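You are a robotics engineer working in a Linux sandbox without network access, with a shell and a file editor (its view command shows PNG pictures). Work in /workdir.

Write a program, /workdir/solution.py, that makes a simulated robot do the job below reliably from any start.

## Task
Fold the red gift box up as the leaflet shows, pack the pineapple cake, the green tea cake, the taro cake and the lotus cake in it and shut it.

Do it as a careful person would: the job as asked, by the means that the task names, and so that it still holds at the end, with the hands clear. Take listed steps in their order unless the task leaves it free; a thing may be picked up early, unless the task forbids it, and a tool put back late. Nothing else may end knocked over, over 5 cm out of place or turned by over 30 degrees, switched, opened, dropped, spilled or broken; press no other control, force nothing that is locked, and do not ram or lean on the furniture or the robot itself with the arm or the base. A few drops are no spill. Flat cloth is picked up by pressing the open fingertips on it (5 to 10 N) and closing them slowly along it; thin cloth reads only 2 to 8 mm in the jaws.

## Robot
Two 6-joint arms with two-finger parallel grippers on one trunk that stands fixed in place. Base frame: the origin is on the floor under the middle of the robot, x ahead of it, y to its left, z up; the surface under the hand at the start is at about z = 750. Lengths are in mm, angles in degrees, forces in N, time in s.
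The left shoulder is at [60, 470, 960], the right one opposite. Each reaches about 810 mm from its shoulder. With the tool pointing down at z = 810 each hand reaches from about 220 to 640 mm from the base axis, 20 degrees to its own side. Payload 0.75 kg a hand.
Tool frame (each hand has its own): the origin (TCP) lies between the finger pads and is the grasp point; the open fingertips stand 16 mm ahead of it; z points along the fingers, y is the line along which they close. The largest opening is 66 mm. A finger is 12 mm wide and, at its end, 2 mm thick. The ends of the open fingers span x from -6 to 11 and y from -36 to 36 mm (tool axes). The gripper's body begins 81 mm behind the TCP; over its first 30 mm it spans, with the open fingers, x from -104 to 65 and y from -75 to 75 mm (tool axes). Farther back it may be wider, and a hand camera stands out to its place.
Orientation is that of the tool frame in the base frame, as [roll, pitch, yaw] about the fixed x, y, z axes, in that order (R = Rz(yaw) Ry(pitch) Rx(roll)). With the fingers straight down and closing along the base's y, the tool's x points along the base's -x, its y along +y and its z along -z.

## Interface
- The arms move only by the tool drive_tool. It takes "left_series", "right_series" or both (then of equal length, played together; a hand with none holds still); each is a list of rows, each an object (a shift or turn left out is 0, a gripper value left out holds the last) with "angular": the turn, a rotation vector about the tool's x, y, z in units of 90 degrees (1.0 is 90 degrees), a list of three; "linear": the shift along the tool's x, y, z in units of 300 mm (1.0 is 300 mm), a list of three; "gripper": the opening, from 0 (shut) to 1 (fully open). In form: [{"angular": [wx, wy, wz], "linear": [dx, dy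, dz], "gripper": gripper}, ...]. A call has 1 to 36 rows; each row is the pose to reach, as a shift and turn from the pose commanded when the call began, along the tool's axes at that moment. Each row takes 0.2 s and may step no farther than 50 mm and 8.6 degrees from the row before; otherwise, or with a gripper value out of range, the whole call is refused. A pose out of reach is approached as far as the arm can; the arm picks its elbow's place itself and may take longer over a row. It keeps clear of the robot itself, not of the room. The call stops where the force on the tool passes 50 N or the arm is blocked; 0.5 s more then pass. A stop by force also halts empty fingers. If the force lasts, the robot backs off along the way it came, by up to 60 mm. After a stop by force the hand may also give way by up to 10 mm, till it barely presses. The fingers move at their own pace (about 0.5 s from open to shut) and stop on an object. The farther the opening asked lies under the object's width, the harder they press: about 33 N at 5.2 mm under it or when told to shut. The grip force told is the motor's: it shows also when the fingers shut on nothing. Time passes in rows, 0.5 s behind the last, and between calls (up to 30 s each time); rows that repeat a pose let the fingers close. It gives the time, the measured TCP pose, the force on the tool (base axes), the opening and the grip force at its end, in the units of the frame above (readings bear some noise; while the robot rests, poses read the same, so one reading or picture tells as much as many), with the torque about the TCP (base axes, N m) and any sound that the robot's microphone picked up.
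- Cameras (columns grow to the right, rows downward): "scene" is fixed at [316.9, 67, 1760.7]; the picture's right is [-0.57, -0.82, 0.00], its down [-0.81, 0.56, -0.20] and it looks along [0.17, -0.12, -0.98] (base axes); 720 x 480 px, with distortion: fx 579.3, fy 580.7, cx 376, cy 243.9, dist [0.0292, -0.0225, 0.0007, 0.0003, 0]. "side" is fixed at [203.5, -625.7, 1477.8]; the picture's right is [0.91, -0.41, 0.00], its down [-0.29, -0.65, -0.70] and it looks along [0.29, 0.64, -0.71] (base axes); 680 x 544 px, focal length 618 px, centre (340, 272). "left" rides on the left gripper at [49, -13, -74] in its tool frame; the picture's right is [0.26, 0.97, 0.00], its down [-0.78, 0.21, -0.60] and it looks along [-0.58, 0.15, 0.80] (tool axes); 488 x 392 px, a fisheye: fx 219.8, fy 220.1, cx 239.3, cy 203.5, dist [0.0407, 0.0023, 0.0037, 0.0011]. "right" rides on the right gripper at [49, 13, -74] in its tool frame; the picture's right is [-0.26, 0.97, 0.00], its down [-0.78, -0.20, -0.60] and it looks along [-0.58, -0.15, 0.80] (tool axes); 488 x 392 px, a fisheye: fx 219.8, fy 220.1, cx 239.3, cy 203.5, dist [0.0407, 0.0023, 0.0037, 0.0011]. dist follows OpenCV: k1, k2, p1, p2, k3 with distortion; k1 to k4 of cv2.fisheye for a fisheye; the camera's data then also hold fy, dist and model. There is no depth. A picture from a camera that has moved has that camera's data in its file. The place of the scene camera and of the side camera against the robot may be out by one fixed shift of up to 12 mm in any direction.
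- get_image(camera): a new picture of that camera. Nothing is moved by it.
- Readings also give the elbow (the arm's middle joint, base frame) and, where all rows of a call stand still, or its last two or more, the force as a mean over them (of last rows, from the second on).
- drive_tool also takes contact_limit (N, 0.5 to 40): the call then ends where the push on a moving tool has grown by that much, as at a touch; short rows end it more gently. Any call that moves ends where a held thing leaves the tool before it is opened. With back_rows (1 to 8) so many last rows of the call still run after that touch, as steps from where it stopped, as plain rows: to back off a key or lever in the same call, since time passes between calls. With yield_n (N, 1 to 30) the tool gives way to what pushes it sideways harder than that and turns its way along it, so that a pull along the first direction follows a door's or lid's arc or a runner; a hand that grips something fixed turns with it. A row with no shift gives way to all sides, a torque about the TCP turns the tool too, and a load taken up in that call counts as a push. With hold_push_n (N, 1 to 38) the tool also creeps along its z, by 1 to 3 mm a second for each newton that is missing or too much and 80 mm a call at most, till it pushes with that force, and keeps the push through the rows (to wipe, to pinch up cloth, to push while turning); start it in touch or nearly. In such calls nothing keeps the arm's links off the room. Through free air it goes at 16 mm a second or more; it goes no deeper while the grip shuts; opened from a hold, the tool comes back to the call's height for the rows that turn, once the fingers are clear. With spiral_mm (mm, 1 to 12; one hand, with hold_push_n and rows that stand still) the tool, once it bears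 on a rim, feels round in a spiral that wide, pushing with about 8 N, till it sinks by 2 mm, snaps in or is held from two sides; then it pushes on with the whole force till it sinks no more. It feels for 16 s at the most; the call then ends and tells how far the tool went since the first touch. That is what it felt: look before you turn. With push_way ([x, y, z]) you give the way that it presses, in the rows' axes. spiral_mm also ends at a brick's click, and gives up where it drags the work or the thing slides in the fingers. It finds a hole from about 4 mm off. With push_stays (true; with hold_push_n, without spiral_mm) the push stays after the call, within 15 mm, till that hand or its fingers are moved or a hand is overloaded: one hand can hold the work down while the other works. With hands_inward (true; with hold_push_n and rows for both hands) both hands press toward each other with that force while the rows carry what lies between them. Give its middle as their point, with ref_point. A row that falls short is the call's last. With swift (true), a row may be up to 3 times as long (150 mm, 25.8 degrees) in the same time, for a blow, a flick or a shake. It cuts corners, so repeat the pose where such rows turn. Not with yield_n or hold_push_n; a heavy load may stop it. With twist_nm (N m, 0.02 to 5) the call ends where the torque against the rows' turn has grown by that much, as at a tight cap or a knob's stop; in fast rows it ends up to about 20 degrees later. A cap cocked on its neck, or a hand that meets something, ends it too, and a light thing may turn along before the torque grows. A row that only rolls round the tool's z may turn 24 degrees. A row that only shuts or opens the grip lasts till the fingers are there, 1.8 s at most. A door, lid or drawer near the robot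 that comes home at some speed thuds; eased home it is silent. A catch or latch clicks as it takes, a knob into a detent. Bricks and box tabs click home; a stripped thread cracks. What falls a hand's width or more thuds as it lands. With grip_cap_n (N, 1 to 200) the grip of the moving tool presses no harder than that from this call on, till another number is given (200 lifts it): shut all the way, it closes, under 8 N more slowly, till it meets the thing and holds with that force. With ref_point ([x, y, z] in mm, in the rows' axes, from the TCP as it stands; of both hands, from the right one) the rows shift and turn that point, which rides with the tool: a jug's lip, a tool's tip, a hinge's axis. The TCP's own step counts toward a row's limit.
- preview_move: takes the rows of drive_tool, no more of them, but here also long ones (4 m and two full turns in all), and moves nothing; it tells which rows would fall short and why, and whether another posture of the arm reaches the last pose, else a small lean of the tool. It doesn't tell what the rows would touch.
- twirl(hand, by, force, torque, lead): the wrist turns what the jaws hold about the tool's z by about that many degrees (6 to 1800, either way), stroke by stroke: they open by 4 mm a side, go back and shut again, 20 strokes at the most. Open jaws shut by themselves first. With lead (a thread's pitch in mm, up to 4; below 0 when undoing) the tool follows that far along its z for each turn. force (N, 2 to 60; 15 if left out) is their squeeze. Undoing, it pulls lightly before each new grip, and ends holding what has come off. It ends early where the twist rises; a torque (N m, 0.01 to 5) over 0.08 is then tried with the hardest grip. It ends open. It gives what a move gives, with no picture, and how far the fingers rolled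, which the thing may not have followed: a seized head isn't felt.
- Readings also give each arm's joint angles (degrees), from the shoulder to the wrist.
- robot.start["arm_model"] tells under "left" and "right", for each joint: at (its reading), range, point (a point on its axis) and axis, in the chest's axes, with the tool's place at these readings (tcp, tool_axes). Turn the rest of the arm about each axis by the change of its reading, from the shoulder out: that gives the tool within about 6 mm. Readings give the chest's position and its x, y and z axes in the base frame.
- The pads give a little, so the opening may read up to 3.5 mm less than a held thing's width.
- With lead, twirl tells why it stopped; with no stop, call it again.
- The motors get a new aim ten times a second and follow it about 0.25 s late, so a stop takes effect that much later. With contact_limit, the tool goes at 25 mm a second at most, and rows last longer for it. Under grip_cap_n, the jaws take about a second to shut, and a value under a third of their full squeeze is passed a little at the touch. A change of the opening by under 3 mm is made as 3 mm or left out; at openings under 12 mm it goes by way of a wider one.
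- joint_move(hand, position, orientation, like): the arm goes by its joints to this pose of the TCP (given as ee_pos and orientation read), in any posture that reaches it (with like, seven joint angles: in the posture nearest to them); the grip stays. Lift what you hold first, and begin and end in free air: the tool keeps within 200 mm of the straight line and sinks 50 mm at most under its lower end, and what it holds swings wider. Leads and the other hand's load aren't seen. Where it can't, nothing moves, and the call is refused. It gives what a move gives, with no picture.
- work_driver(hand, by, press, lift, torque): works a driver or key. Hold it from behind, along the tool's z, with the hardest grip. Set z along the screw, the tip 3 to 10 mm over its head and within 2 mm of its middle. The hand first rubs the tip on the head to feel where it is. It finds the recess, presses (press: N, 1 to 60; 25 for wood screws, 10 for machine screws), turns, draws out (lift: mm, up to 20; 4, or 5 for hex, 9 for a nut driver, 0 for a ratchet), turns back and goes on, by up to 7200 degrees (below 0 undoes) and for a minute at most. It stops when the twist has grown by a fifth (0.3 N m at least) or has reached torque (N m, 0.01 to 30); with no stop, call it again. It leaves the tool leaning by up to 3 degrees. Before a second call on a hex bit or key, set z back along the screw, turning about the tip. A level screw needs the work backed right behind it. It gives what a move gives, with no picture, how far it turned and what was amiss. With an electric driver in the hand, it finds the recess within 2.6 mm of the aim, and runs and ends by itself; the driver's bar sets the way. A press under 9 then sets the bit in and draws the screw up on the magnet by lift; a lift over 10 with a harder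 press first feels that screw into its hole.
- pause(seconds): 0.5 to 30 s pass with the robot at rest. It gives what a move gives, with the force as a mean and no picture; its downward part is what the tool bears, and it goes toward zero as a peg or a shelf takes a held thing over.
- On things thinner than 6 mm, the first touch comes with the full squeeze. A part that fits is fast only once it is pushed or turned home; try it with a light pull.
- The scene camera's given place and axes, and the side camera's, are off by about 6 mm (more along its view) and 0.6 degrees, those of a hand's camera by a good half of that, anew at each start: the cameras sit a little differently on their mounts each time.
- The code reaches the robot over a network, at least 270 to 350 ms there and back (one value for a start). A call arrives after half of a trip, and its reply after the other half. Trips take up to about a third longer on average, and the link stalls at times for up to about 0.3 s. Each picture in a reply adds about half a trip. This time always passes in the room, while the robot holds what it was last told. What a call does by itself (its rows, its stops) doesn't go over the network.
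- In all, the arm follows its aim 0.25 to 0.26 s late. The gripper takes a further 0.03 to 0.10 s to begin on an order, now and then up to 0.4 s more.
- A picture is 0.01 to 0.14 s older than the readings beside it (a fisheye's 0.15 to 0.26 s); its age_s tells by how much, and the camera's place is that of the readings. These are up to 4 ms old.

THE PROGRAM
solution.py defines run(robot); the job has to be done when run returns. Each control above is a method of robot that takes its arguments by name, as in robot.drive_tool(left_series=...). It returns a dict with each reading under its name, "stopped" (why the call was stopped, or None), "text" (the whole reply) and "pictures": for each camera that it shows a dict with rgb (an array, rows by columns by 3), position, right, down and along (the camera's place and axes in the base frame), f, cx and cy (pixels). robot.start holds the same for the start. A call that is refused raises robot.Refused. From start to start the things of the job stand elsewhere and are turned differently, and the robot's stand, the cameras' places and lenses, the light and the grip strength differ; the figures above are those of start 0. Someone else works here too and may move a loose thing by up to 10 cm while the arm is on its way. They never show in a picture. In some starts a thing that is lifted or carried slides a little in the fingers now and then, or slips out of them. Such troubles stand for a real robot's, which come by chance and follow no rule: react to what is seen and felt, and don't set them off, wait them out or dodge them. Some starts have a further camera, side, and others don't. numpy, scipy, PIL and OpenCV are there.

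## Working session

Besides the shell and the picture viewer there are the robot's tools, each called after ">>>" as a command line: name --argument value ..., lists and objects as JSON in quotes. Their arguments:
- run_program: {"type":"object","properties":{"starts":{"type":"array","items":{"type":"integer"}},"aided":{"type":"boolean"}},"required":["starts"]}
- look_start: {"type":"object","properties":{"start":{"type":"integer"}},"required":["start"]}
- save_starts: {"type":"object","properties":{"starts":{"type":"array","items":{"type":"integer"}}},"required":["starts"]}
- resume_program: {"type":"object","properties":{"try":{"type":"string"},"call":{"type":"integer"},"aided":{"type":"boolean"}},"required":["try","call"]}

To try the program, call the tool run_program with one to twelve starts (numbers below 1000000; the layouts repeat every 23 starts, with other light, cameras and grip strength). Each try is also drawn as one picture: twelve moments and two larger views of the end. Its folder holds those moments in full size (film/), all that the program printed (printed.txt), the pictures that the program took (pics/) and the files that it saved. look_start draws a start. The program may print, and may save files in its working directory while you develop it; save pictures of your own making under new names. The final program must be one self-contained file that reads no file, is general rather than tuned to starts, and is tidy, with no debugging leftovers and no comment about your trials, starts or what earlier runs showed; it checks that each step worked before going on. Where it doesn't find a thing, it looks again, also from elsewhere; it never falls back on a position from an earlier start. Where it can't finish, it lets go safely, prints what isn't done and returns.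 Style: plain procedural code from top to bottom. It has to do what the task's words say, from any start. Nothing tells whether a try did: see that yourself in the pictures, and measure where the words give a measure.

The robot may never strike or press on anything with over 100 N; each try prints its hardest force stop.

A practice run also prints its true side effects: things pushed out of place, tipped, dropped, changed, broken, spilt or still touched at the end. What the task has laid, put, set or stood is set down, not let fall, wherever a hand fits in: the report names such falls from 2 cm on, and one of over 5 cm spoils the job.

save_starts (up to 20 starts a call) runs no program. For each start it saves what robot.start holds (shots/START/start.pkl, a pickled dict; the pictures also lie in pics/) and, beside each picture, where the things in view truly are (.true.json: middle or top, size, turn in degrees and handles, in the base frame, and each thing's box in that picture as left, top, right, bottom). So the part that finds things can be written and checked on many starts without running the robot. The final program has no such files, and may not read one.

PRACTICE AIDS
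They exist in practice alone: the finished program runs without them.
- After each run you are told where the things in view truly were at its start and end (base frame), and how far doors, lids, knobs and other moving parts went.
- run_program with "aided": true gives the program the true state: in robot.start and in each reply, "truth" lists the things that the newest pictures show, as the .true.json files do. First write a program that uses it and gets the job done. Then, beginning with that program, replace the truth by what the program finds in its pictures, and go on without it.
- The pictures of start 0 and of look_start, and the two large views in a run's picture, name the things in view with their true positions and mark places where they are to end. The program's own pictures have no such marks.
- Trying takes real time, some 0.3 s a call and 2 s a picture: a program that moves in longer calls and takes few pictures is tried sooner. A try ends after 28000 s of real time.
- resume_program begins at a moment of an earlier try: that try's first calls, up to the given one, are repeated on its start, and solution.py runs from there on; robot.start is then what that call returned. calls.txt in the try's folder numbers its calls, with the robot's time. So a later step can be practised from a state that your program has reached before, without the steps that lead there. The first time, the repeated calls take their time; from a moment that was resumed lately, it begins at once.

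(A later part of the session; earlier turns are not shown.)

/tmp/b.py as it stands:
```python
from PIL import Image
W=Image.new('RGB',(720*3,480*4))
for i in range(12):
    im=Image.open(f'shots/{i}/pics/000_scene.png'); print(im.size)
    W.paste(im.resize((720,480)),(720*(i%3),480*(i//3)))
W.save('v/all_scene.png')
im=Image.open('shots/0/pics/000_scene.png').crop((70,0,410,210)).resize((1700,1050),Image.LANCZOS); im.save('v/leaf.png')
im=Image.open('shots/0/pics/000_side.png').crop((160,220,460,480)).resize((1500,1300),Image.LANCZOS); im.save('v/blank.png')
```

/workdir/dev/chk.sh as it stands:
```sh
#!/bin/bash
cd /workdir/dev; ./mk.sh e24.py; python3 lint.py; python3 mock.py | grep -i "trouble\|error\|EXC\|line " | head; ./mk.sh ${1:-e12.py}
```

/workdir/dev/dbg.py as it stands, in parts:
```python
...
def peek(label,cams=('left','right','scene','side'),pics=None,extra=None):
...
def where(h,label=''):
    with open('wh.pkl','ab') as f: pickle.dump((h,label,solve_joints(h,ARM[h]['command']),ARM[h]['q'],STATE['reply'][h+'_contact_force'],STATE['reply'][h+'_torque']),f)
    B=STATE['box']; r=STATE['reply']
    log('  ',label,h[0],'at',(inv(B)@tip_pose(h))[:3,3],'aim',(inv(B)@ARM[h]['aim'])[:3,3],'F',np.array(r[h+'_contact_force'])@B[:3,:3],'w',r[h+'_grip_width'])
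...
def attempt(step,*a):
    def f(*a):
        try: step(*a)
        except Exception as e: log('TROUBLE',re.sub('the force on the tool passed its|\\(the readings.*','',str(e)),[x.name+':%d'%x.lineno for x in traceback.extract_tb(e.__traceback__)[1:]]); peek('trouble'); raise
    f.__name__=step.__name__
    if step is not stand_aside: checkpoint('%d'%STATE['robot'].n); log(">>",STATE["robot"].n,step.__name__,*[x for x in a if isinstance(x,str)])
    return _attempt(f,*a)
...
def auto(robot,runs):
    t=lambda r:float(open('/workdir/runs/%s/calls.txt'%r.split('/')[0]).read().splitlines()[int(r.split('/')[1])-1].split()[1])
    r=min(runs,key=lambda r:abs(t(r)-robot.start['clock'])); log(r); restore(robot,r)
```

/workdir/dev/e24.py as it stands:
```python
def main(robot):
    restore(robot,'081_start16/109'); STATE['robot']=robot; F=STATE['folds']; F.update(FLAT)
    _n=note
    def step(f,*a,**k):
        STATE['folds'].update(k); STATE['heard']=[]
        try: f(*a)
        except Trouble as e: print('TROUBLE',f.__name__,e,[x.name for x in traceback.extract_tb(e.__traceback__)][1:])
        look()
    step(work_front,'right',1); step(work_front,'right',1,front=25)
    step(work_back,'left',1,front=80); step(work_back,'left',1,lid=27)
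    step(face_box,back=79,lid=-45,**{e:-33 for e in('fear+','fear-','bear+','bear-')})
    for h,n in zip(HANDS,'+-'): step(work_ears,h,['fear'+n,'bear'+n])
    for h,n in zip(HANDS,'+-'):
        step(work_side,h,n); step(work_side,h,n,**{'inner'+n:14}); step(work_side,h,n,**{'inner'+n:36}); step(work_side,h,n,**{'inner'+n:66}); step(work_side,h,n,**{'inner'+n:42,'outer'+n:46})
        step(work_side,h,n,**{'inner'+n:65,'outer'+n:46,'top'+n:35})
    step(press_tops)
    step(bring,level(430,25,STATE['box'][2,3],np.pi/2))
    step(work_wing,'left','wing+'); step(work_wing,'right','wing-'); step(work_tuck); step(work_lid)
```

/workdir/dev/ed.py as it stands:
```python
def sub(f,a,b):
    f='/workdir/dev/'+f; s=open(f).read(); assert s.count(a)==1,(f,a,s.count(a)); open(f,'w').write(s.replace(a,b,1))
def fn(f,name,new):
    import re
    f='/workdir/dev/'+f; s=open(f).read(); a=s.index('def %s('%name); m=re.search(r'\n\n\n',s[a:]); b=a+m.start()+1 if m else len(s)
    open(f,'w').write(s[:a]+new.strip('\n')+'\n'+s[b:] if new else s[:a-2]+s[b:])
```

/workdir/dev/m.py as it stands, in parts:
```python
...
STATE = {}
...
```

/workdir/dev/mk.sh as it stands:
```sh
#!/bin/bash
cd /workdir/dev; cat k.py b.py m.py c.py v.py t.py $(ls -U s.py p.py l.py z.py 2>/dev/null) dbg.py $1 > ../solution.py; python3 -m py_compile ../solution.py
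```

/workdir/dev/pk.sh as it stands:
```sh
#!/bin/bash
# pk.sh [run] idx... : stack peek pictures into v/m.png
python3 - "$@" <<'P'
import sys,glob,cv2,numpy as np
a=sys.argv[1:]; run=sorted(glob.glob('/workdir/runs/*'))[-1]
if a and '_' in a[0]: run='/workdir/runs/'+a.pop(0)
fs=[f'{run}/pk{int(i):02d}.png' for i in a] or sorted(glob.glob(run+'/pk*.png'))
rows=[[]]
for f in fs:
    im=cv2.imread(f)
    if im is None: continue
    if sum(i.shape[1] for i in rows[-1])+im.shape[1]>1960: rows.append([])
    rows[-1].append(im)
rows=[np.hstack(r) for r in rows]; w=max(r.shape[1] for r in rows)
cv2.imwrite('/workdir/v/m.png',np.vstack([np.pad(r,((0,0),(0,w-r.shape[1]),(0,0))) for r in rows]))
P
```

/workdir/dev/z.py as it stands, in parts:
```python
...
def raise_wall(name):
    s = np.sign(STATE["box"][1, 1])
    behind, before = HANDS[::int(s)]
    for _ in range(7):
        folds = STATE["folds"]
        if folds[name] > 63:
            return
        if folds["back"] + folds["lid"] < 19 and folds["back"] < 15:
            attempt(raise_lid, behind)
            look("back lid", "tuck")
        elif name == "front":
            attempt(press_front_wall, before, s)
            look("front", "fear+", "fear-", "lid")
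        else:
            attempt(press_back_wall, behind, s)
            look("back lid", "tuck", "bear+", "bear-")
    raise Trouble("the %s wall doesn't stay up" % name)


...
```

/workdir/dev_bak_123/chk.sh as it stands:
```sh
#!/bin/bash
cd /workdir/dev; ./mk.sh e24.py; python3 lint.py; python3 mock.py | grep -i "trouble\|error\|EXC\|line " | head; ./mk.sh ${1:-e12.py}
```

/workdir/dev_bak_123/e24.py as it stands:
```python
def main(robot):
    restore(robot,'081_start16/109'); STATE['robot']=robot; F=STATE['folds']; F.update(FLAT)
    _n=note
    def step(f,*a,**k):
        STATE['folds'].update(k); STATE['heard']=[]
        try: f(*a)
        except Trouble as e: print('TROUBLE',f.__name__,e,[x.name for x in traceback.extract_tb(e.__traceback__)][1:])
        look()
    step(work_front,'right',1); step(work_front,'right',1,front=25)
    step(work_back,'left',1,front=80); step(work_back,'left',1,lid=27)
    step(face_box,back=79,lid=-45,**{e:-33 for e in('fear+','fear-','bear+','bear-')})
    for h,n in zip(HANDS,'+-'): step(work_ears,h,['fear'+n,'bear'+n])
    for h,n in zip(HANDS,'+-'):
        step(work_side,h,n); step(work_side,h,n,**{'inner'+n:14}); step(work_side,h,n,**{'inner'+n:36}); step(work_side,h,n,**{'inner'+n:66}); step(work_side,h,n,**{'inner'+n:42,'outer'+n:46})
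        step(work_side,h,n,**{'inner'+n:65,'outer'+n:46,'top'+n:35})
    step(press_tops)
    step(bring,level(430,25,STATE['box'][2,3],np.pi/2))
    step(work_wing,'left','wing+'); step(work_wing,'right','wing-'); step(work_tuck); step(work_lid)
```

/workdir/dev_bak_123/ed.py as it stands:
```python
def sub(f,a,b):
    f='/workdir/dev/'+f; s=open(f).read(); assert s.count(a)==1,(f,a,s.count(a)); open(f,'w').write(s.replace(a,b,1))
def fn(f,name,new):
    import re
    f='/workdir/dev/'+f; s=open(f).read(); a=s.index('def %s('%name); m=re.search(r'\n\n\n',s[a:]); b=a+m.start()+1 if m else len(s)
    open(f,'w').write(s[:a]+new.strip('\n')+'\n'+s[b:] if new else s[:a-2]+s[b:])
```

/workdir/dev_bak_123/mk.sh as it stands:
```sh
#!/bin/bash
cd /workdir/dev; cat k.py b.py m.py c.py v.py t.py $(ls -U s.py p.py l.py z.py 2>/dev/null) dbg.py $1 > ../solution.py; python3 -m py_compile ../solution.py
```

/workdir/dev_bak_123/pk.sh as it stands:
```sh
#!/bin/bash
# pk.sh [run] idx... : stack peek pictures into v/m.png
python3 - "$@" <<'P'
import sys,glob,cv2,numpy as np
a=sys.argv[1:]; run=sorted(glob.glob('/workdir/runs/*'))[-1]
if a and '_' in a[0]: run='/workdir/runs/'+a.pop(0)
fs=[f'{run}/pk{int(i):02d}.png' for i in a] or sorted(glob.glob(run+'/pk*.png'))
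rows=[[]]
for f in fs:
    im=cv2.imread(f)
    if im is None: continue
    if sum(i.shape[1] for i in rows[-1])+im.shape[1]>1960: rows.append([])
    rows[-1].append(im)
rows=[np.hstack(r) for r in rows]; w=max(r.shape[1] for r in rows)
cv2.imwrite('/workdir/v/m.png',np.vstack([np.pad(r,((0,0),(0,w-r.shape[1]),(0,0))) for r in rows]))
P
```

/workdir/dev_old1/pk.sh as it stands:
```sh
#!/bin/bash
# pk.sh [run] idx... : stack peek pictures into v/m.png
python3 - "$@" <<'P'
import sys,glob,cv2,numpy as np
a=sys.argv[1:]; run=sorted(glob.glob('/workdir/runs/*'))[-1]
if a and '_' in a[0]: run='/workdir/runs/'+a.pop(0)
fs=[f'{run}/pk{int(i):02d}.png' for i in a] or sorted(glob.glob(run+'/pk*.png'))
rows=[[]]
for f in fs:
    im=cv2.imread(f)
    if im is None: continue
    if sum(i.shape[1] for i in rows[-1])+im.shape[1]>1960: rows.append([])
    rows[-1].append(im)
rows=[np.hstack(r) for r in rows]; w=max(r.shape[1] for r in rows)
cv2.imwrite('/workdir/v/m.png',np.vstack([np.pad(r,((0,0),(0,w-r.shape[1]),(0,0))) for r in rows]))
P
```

```bash
cd /workdir/dev && sed -i 's/if folds\["back"\] + folds\["lid"\] < 19 and folds\["back"\] < 15:/if folds["back"] + folds["lid"] < 15:/' z.py && python3 - <<'EOF'
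from ed import *
sub('e24.py','''    step(work_front,'right',1); step(work_front,'right',1,front=25)
    step(work_back,'left',1,front=80); step(work_back,'left',1,lid=27)
''','''    step(raise_lid,'left'); step(raise_lid,'left',lid=5); step(press_front_wall,'right',1,lid=26); step(press_front_wall,'right',1,front=25)
    step(press_back_wall,'left',1,front=80,lid=15); step(press_back_wall,'left',1,lid=30)
''')
EOF
./chk.sh; sed -n '/^>> 275/,/^>> 4[0-9][0-9] /p' ../runs/116_start1003/log.txt | cut -c1-200; sed -n 276,340p ../runs/116_start1003/calls.txt | cut -c1-100 | head -5
```

```text
undefined set() unused set()
>> 275 work_side left +
>> w 9.0
look 0.84 (0s) box [380.9   1.3 750.2] 93.5 moved [ 0.7 22.6  4.2] back=76 bear+=90 bear-=83 fear+=89 fear-=75 front=80 inner+=72 lid=-46 outer+=52 top+=35 tuck=-2
#13 look:  | box None
>> 331 turn_box
look 0.83 (0s) box [405.2   1.  750.2] 89.9 moved [ 1.   1.8 -0.1] back=75 bear+=91 bear-=84 fear+=87 fear-=72 front=80 inner+=74 lid=-47 outer+=50 top+=35
#14 look:  | box None
>> 345 work_side left +
TROUBLE the side wall isn't in the fingers ['work_side:1707', 'roll_side:1099']
#15 trouble:  | box None
look 0.84 (1s) box [376.2  -7.2 750.2] 103.0 moved [-8.2 29.  13.1] back=74 bear+=92 bear-=71 fear+=81 fear-=74 front=76 inner+=44 lid=-47 outer+=48 top+=35
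#16 look:  | box None
>> 373 turn_box
look 0.83 (0s) box [405.8   1.6 750.2] 90.0 moved [1.6 1.2 0. ] back=73 bear+=94 bear-=71 fear+=80 fear-=79 front=80 inner+=44 lid=-48 outer+=47 top+=35
#17 look:  | box None
>> 389 work_side left +
TROUBLE the side wall isn't in the fingers ['work_side:1707', 'roll_side:1099']
#18 trouble:  | box None
look 0.84 (1s) box [424.5 -35.7 750.2] 89.3 moved [-37.4 -18.7  -0.8] back=57 bear+=88 bear-=65 fear+=78 fear-=68 front=68 inner+=45 lid=-48 outer+=48 top+=35 tuck=-3
#19 look:  | box None
>> 417 turn_box
276 569.9 s drive_tool
277 571.7 s drive_tool
278 572.9 s drive_tool
279 576.1 s drive_tool
280 579.6 s drive_tool
```

```bash
cd /workdir/dev && ./pk.sh 116_start1003 14 15 16
```

```text
(no output)
```

View /workdir/v/m.png

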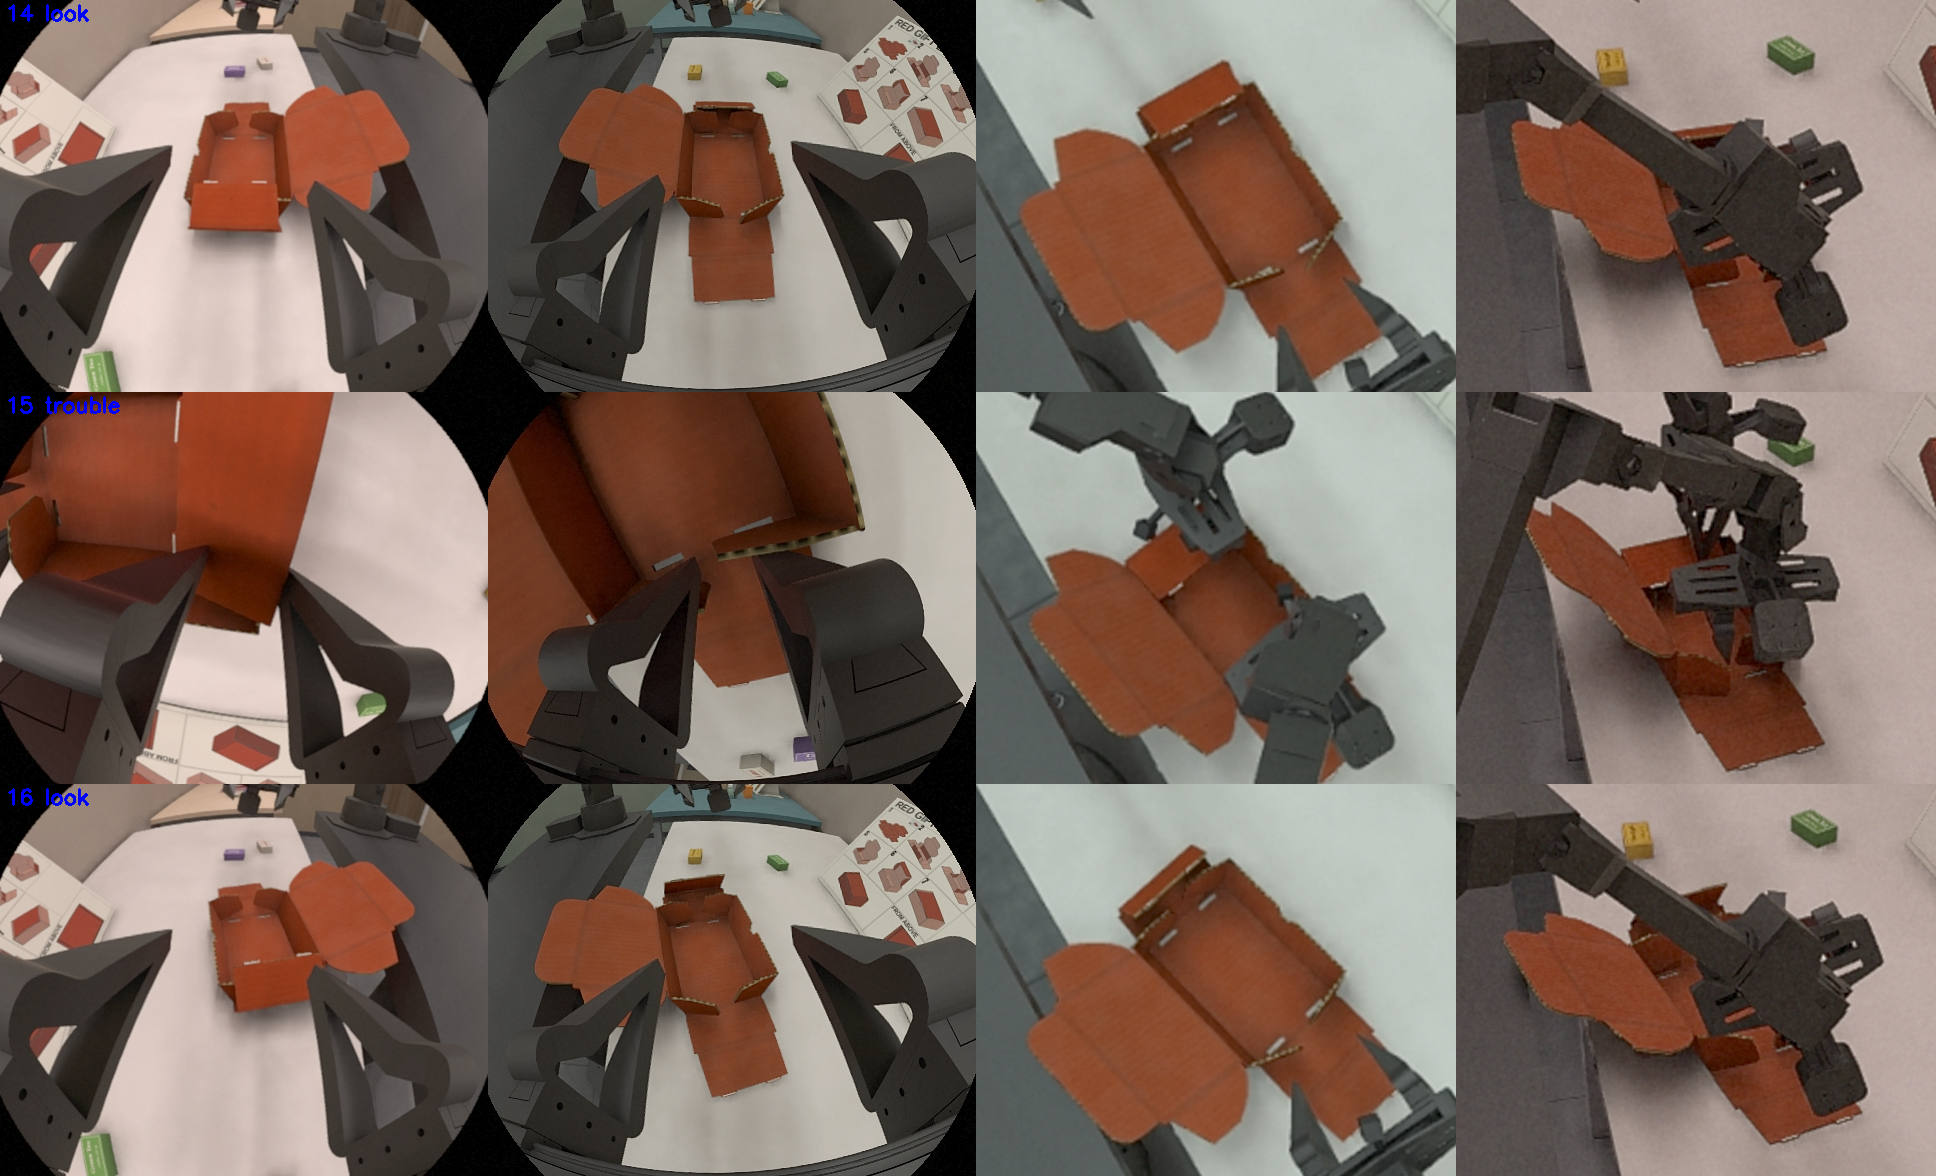

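```bash
cd /workdir/dev && cat > e39.py <<'EOF'
_ts=tip_side
def tip_side(h,n,g,a,p):
    _ts(h,n,g,a,p); where(h,'tip %d'%a)
    if a in(14,13,23): peek('tip')
_s1=send
def send(c,**o):
    _s1(c,**o)
    f=traceback.extract_stack()[-2].name
    if f=='roll_side': where('left');where('right'); peek('roll')
    if 'grip_cap_n' in o and o['grip_cap_n'] in (6,4): where('left');where('right'); peek('press')
def main(robot):
    auto(robot,RUNS); STATE['heard']=[]
    attempt(work_side,'left','+')
RUNS= ['116_start1003/275']
EOF
./mk.sh e39.py && echo built; cat b.py | head -75
```

```text
built


# ---------------------------------------------------------------- the box

def mirrored(half):
    return half + [(-u, v) for u, v in half[::-1]]


def make_panels():
    """name -> (parent, axis of the crease, its sense, its place, outline in the flat blank)."""
    notch = [(11 * np.sin(a), -107 + 11 * np.cos(a)) for a in np.radians([10, 30, 50, 70, 90])]
    panels = {
        "floor": (None, 0, 0, 0, mirrored([(88.3, -54), (88.3, 54)])),
        "front": ("floor", 0, -1, -54, mirrored(notch + [(85, -107), (85, -54)])),
        "back": ("floor", 0, 1, 54, mirrored([(85, 54), (85, 107)])),
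        "lid": ("back", 0, 1, 107, mirrored([(77, 107), (77, 211.4)])),
        "tuck": ("lid", 0, 1, 211.4, mirrored([(72, 211.4), (72, 238), (69.7, 246), (65, 252.5), (58, 256.7), (50, 258)])),
    }
    ear = [(85, 56), (131, 57), (135, 61), (135, 88.5), (110, 103), (85, 104.5)]
    wing = [(77, 108.5), (89, 113), (99, 121), (110, 135), (120.5, 154), (120.5, 189.5), (77, 204.5)]
    for s, n in ((1, "+"), (-1, "-")):
        for name, parent, at, outline in (
                ("outer", "floor", 88.3, [(88.3, -55), (142, -55), (142, 55), (88.3, 55)]),
                ("top", "outer" + n, 141.3, [(141.3, -51), (148.1, -51), (148.1, 51), (141.3, 51)]),
                ("inner", "top" + n, 148.1, [(148.1, -51), (199.3, -48), (199.3, 48), (148.1, 51)]),
                ("fear", "front", 85, [(u, -v) for u, v in ear[::-1]]),
                ("bear", "back", 85, ear),
                ("wing", "lid", 77, wing)):
            panels[name + n] = (parent, 1, -s, s * at, [(s * u, v) for u, v in outline[::s]])
    return panels


PANELS = make_panels()
FLAT = dict.fromkeys(PANELS, 0.0)
CARD = 3.0


def panel_frames(folds):
    """Where each panel of the flat blank lies in the box's frame, for fold angles in degrees."""
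    frames = {}
    for name, (parent, axis, sense, at, _) in PANELS.items():
        if parent is None:
            frames[name] = np.eye(4)
            continue
        p = np.array([at * axis, at * (1 - axis), CARD / 2])
        frames[name] = frames[parent] @ shift(*p) @ turn(axis, sense * np.radians(folds[name])) @ shift(*-p)
    return frames


def make_rims():
    """name -> points along the panel's outline and the outward direction at each."""
    rims = {}
    for name, panel in PANELS.items():
        corners = np.array(panel[4], float)
        points, normals, dense = [], [], []
        for a, b in zip(corners, np.roll(corners, -1, 0)):
            n = max(1, int(np.linalg.norm(b - a) / 5))
            d = unit(b - a)
            points += [np.r_[a + (b - a) * (i + 0.5) / n, 0] for i in range(n)]
            dense += [np.r_[a + (b - a) * i / n, 0] for i in range(n)]
            normals += [[d[1], -d[0], 0]] * n
        rims[name] = np.array(points), np.array(normals), np.array(dense)
    return rims


RIMS = make_rims()


def silhouette(pic, view, folds):
    """Rim points of the model that lie on its outline in the picture: panel, point, pixel, outward direction."""
    frames = panel_frames(folds)
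    h, w = pic["rgb"].shape[:2]
    mask = np.zeros((h, w), np.uint8)
    names, points, pixels, normals = [], [], [], []
    for name, (P, N, dense) in RIMS.items():
```

>>> resume_program --try "116_start1003" --call 275 --aided true

```text
start 1003: the program ran to its end; ended at 685 s after 73 calls; force stops 0; side effects: none; picture: runs/126_start1003/film.png
truly, at the start (base frame, mm): red gift box middle [379.0, -52.0, 752.0], turned -49.0 degrees; pineapple cake middle [355.0, 192.0, 761.0], turned 87.0 degrees; red gift box inside top [382.0, -49.0, 753.0], turned -49.0 degrees; green tea cake middle [555.0, 318.0, 761.0], turned -67.0 degrees; taro cake middle [440.0, -352.0, 761.0], turned -4.0 degrees; lotus cake middle [358.0, -408.0, 761.0], turned 105.0 degrees; red gift box right front ear middle [390.0, -185.0, 752.0], turned to -0.0 degrees (shut 90.0, open 0.0); red gift box front wall middle [318.0, -104.0, 752.0], turned to 0.0 degrees (shut 90.0, open 0.0); red gift box right outer wall middle [454.0, -139.0, 752.0], turned to -0.0 degrees (shut 90.0, open 0.0); red gift box right wall top middle [474.0, -162.0, 752.0], turned to 0.0 degrees (shut 90.0, open 0.0); red gift box right inner wall middle [493.0, -184.0, 752.0], turned to 0.0 degrees (shut 90.0, open 0.0); red gift box right back ear middle [510.0, -82.0, 752.0], turned to 0.0 degrees (shut 90.0, open 0.0); red gift box left inner wall middle [266.0, 81.0, 752.0], turned to 0.0 degrees (shut 90.0, open 0.0); red gift box left wall top middle [285.0, 59.0, 752.0], turned to 0.0 degrees (shut 90.0, open 0.0); red gift box left front ear middle [249.0, -21.0, 752.0], turned to -0.0 degrees (shut 90.0, open 0.0); red gift box left outer wall middle [305.0, 36.0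, 752.0], turned to -0.0 degrees (shut 90.0, open 0.0)
truly, at the end (base frame, mm): red gift box middle [386.0, 3.0, 752.0], turned 90.0 degrees; red gift box inside top [382.0, 3.0, 753.0], turned 90.0 degrees; green tea cake middle [555.0, 318.0, 761.0], turned -67.0 degrees; taro cake middle [440.0, -352.0, 761.0], turned -4.0 degrees; lotus cake middle [358.0, -408.0, 761.0], turned 105.0 degrees; red gift box right wall top middle [387.0, 88.0, 805.0], turned to 92.2 degrees (shut 90.0, open 0.0); red gift box right inner wall middle [387.0, 85.0, 779.0], turned to 87.0 degrees (shut 90.0, open 0.0); red gift box right outer wall middle [387.0, 92.0, 779.0], turned to 89.5 degrees (shut 90.0, open 0.0); red gift box right back ear middle [357.0, 89.0, 777.0], turned to 89.5 degrees (shut 90.0, open 0.0); red gift box right front ear middle [417.0, 88.0, 777.0], turned to 89.5 degrees (shut 90.0, open 0.0); red gift box right lid wing middle [296.0, 100.0, 842.0], turned to 1.0 degrees (shut 90.0, open 0.0); red gift box back wall middle [333.0, 4.0, 779.0], turned to 91.1 degrees (shut 90.0, open 0.0); red gift box lid middle [295.0, 4.0, 841.0], turned to -47.1 degrees (shut 90.0, open 0.0); red gift box front wall middle [440.0, 3.0, 778.0], turned to 91.3 degrees (shut 90.0, open 0.0); red gift box tuck flap middle [241.0, 4.0, 893.0], turned to -1.4 degrees (shut 90.0, open 0.0); red gift box left back ear middle [354.0, -88.0, 777.0], turned to 72.6 degrees (shut 90.0, open 0.0)
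truly, parts that move: red gift box right front ear turns from 90 (shut) to 0 (open) degrees: -0 at the start, -40.6 to 151.5 on the way, 89.5 at the end; red gift box front wall turns from 90 (shut) to 0 (open) degrees: 0 at the start, 0 to 150.8 on the way, 91.3 at the end; red gift box right outer wall turns from 90 (shut) to 0 (open) degrees: -0 at the start, -0 to 90.6 on the way, 89.5 at the end; red gift box right wall top turns from 90 (shut) to 0 (open) degrees: 0 at the start, -2.7 to 95 on the way, 92.2 at the end; red gift box right inner wall turns from 90 (shut) to 0 (open) degrees: 0 at the start, 0 to 122.8 on the way, 87 at the end; red gift box right back ear turns from 90 (shut) to 0 (open) degrees: 0 at the start, -71.1 to 168.1 on the way, 89.5 at the end; red gift box left inner wall turns from 90 (shut) to 0 (open) degrees: 0 at the start, 0 to 0 on the way, -0 at the end; red gift box left wall top turns from 90 (shut) to 0 (open) degrees: 0 at the start, 0 to 0 on the way, 0 at the end
```

```bash
cd /workdir && cat runs/126_start1003/log.txt | cut -c1-180 | head -70
```

```text
116_start1003/275
>> 275 work_side left +
    l at [143.8  19.3  51.1] aim [83.8 20.  18.8] F [1.4 2.  1.5] w 43.8
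    r at [-91.   -1.3  54.1] aim [-88.9   0.7  41.5] F [ 1.5 -1.7 16.1] w 64.8
#0 roll: bear+=87 bear-=85 fear+=77 fear-=79 inner+=28 outer+=56 | box 401 3 752 90 t0
    l at [131.7  20.9  51.4] aim [83.8 20.  18.8] F [2.5 3.6 1.2] w 46.8
    r at [-94.1  -2.4  39.9] aim [-88.9   0.7  41.5] F [ 2.1 -3.6  8.2] w 24.9
#1 roll: bear+=89 bear-=72 fear+=89 fear-=64 outer+=70 outer-=2 | box 395 10 755 93 t2
   ! 293 stopped in row 34 (left hand): the held thing left the tool; the commanded pose is now the measured one
    l at [87.6 16.7 16.8] aim [83.8 20.  18.8] F [7.7 3.7 4.3] w 12.9
    r at [-94.7  -1.4  40.6] aim [-88.9   0.7  41.5] F [ 2.7 -2.9  8.8] w 25.2
#2 roll: back=92 inner+=123 outer+=90 outer-=0 top+=51 | box 397 7 752 92 t0
>> w 8.1
   tip 8 l at [89.  15.7 16.1] aim [87.2 20.  16. ] F [ 5.5  4.  11.6] w 9.3
   tip -3 l at [88.8 17.3 15.4] aim [84.2 20.  16.7] F [-6.1 -6.8 -2.3] w 8.4
   tip 8 l at [90.4 15.9 15. ] aim [87.2 20.  16. ] F [ 7.4  4.3 16.5] w 9.3
   tip 14 l at [91.6 14.9 14.3] aim [89.  20.  15.6] F [ 6.9  3.7 15.9] w 13.2
#3 tip: fear-=68 inner+=119 top+=61 | box 397 7 752 91 t0
   tip 19 l at [93.2 14.7 13.7] aim [90.6 20.  15.2] F [ 6.7  2.3 16.3] w 16.8
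   tip 23 l at [94.5 14.5 13.3] aim [92.  20.  14.9] F [ 7.4  4.5 15.8] w 20.1
#4 tip:  | box 397 7 752 91 t0
   tip 0 l at [89.6 16.2 14.2] aim [85.  20.  16.5] F [-5.7 -5.9 -3.5] w 8.1
   tip 13 l at [85.2 20.8 16.1] aim [88.7 20.  15.6] F [ 7.3 -1.8  6.4] w 12.0
#5 tip: front=92 lid=-47 | box 365 69 753 -31 t1
   ! 334 heard: click, click
   tip 0 l at [84.7 20.  12.7] aim [85.  20.  16.5] F [-10.5   2.8   1.1] w 24.3
CHECKPOINT end call 348
```

```bash
cd /workdir/dev && ./chk.sh && echo built && cat e12.py
```

```text
undefined set() unused set()
built
def main(robot):
    real_run(Counted(robot))
```

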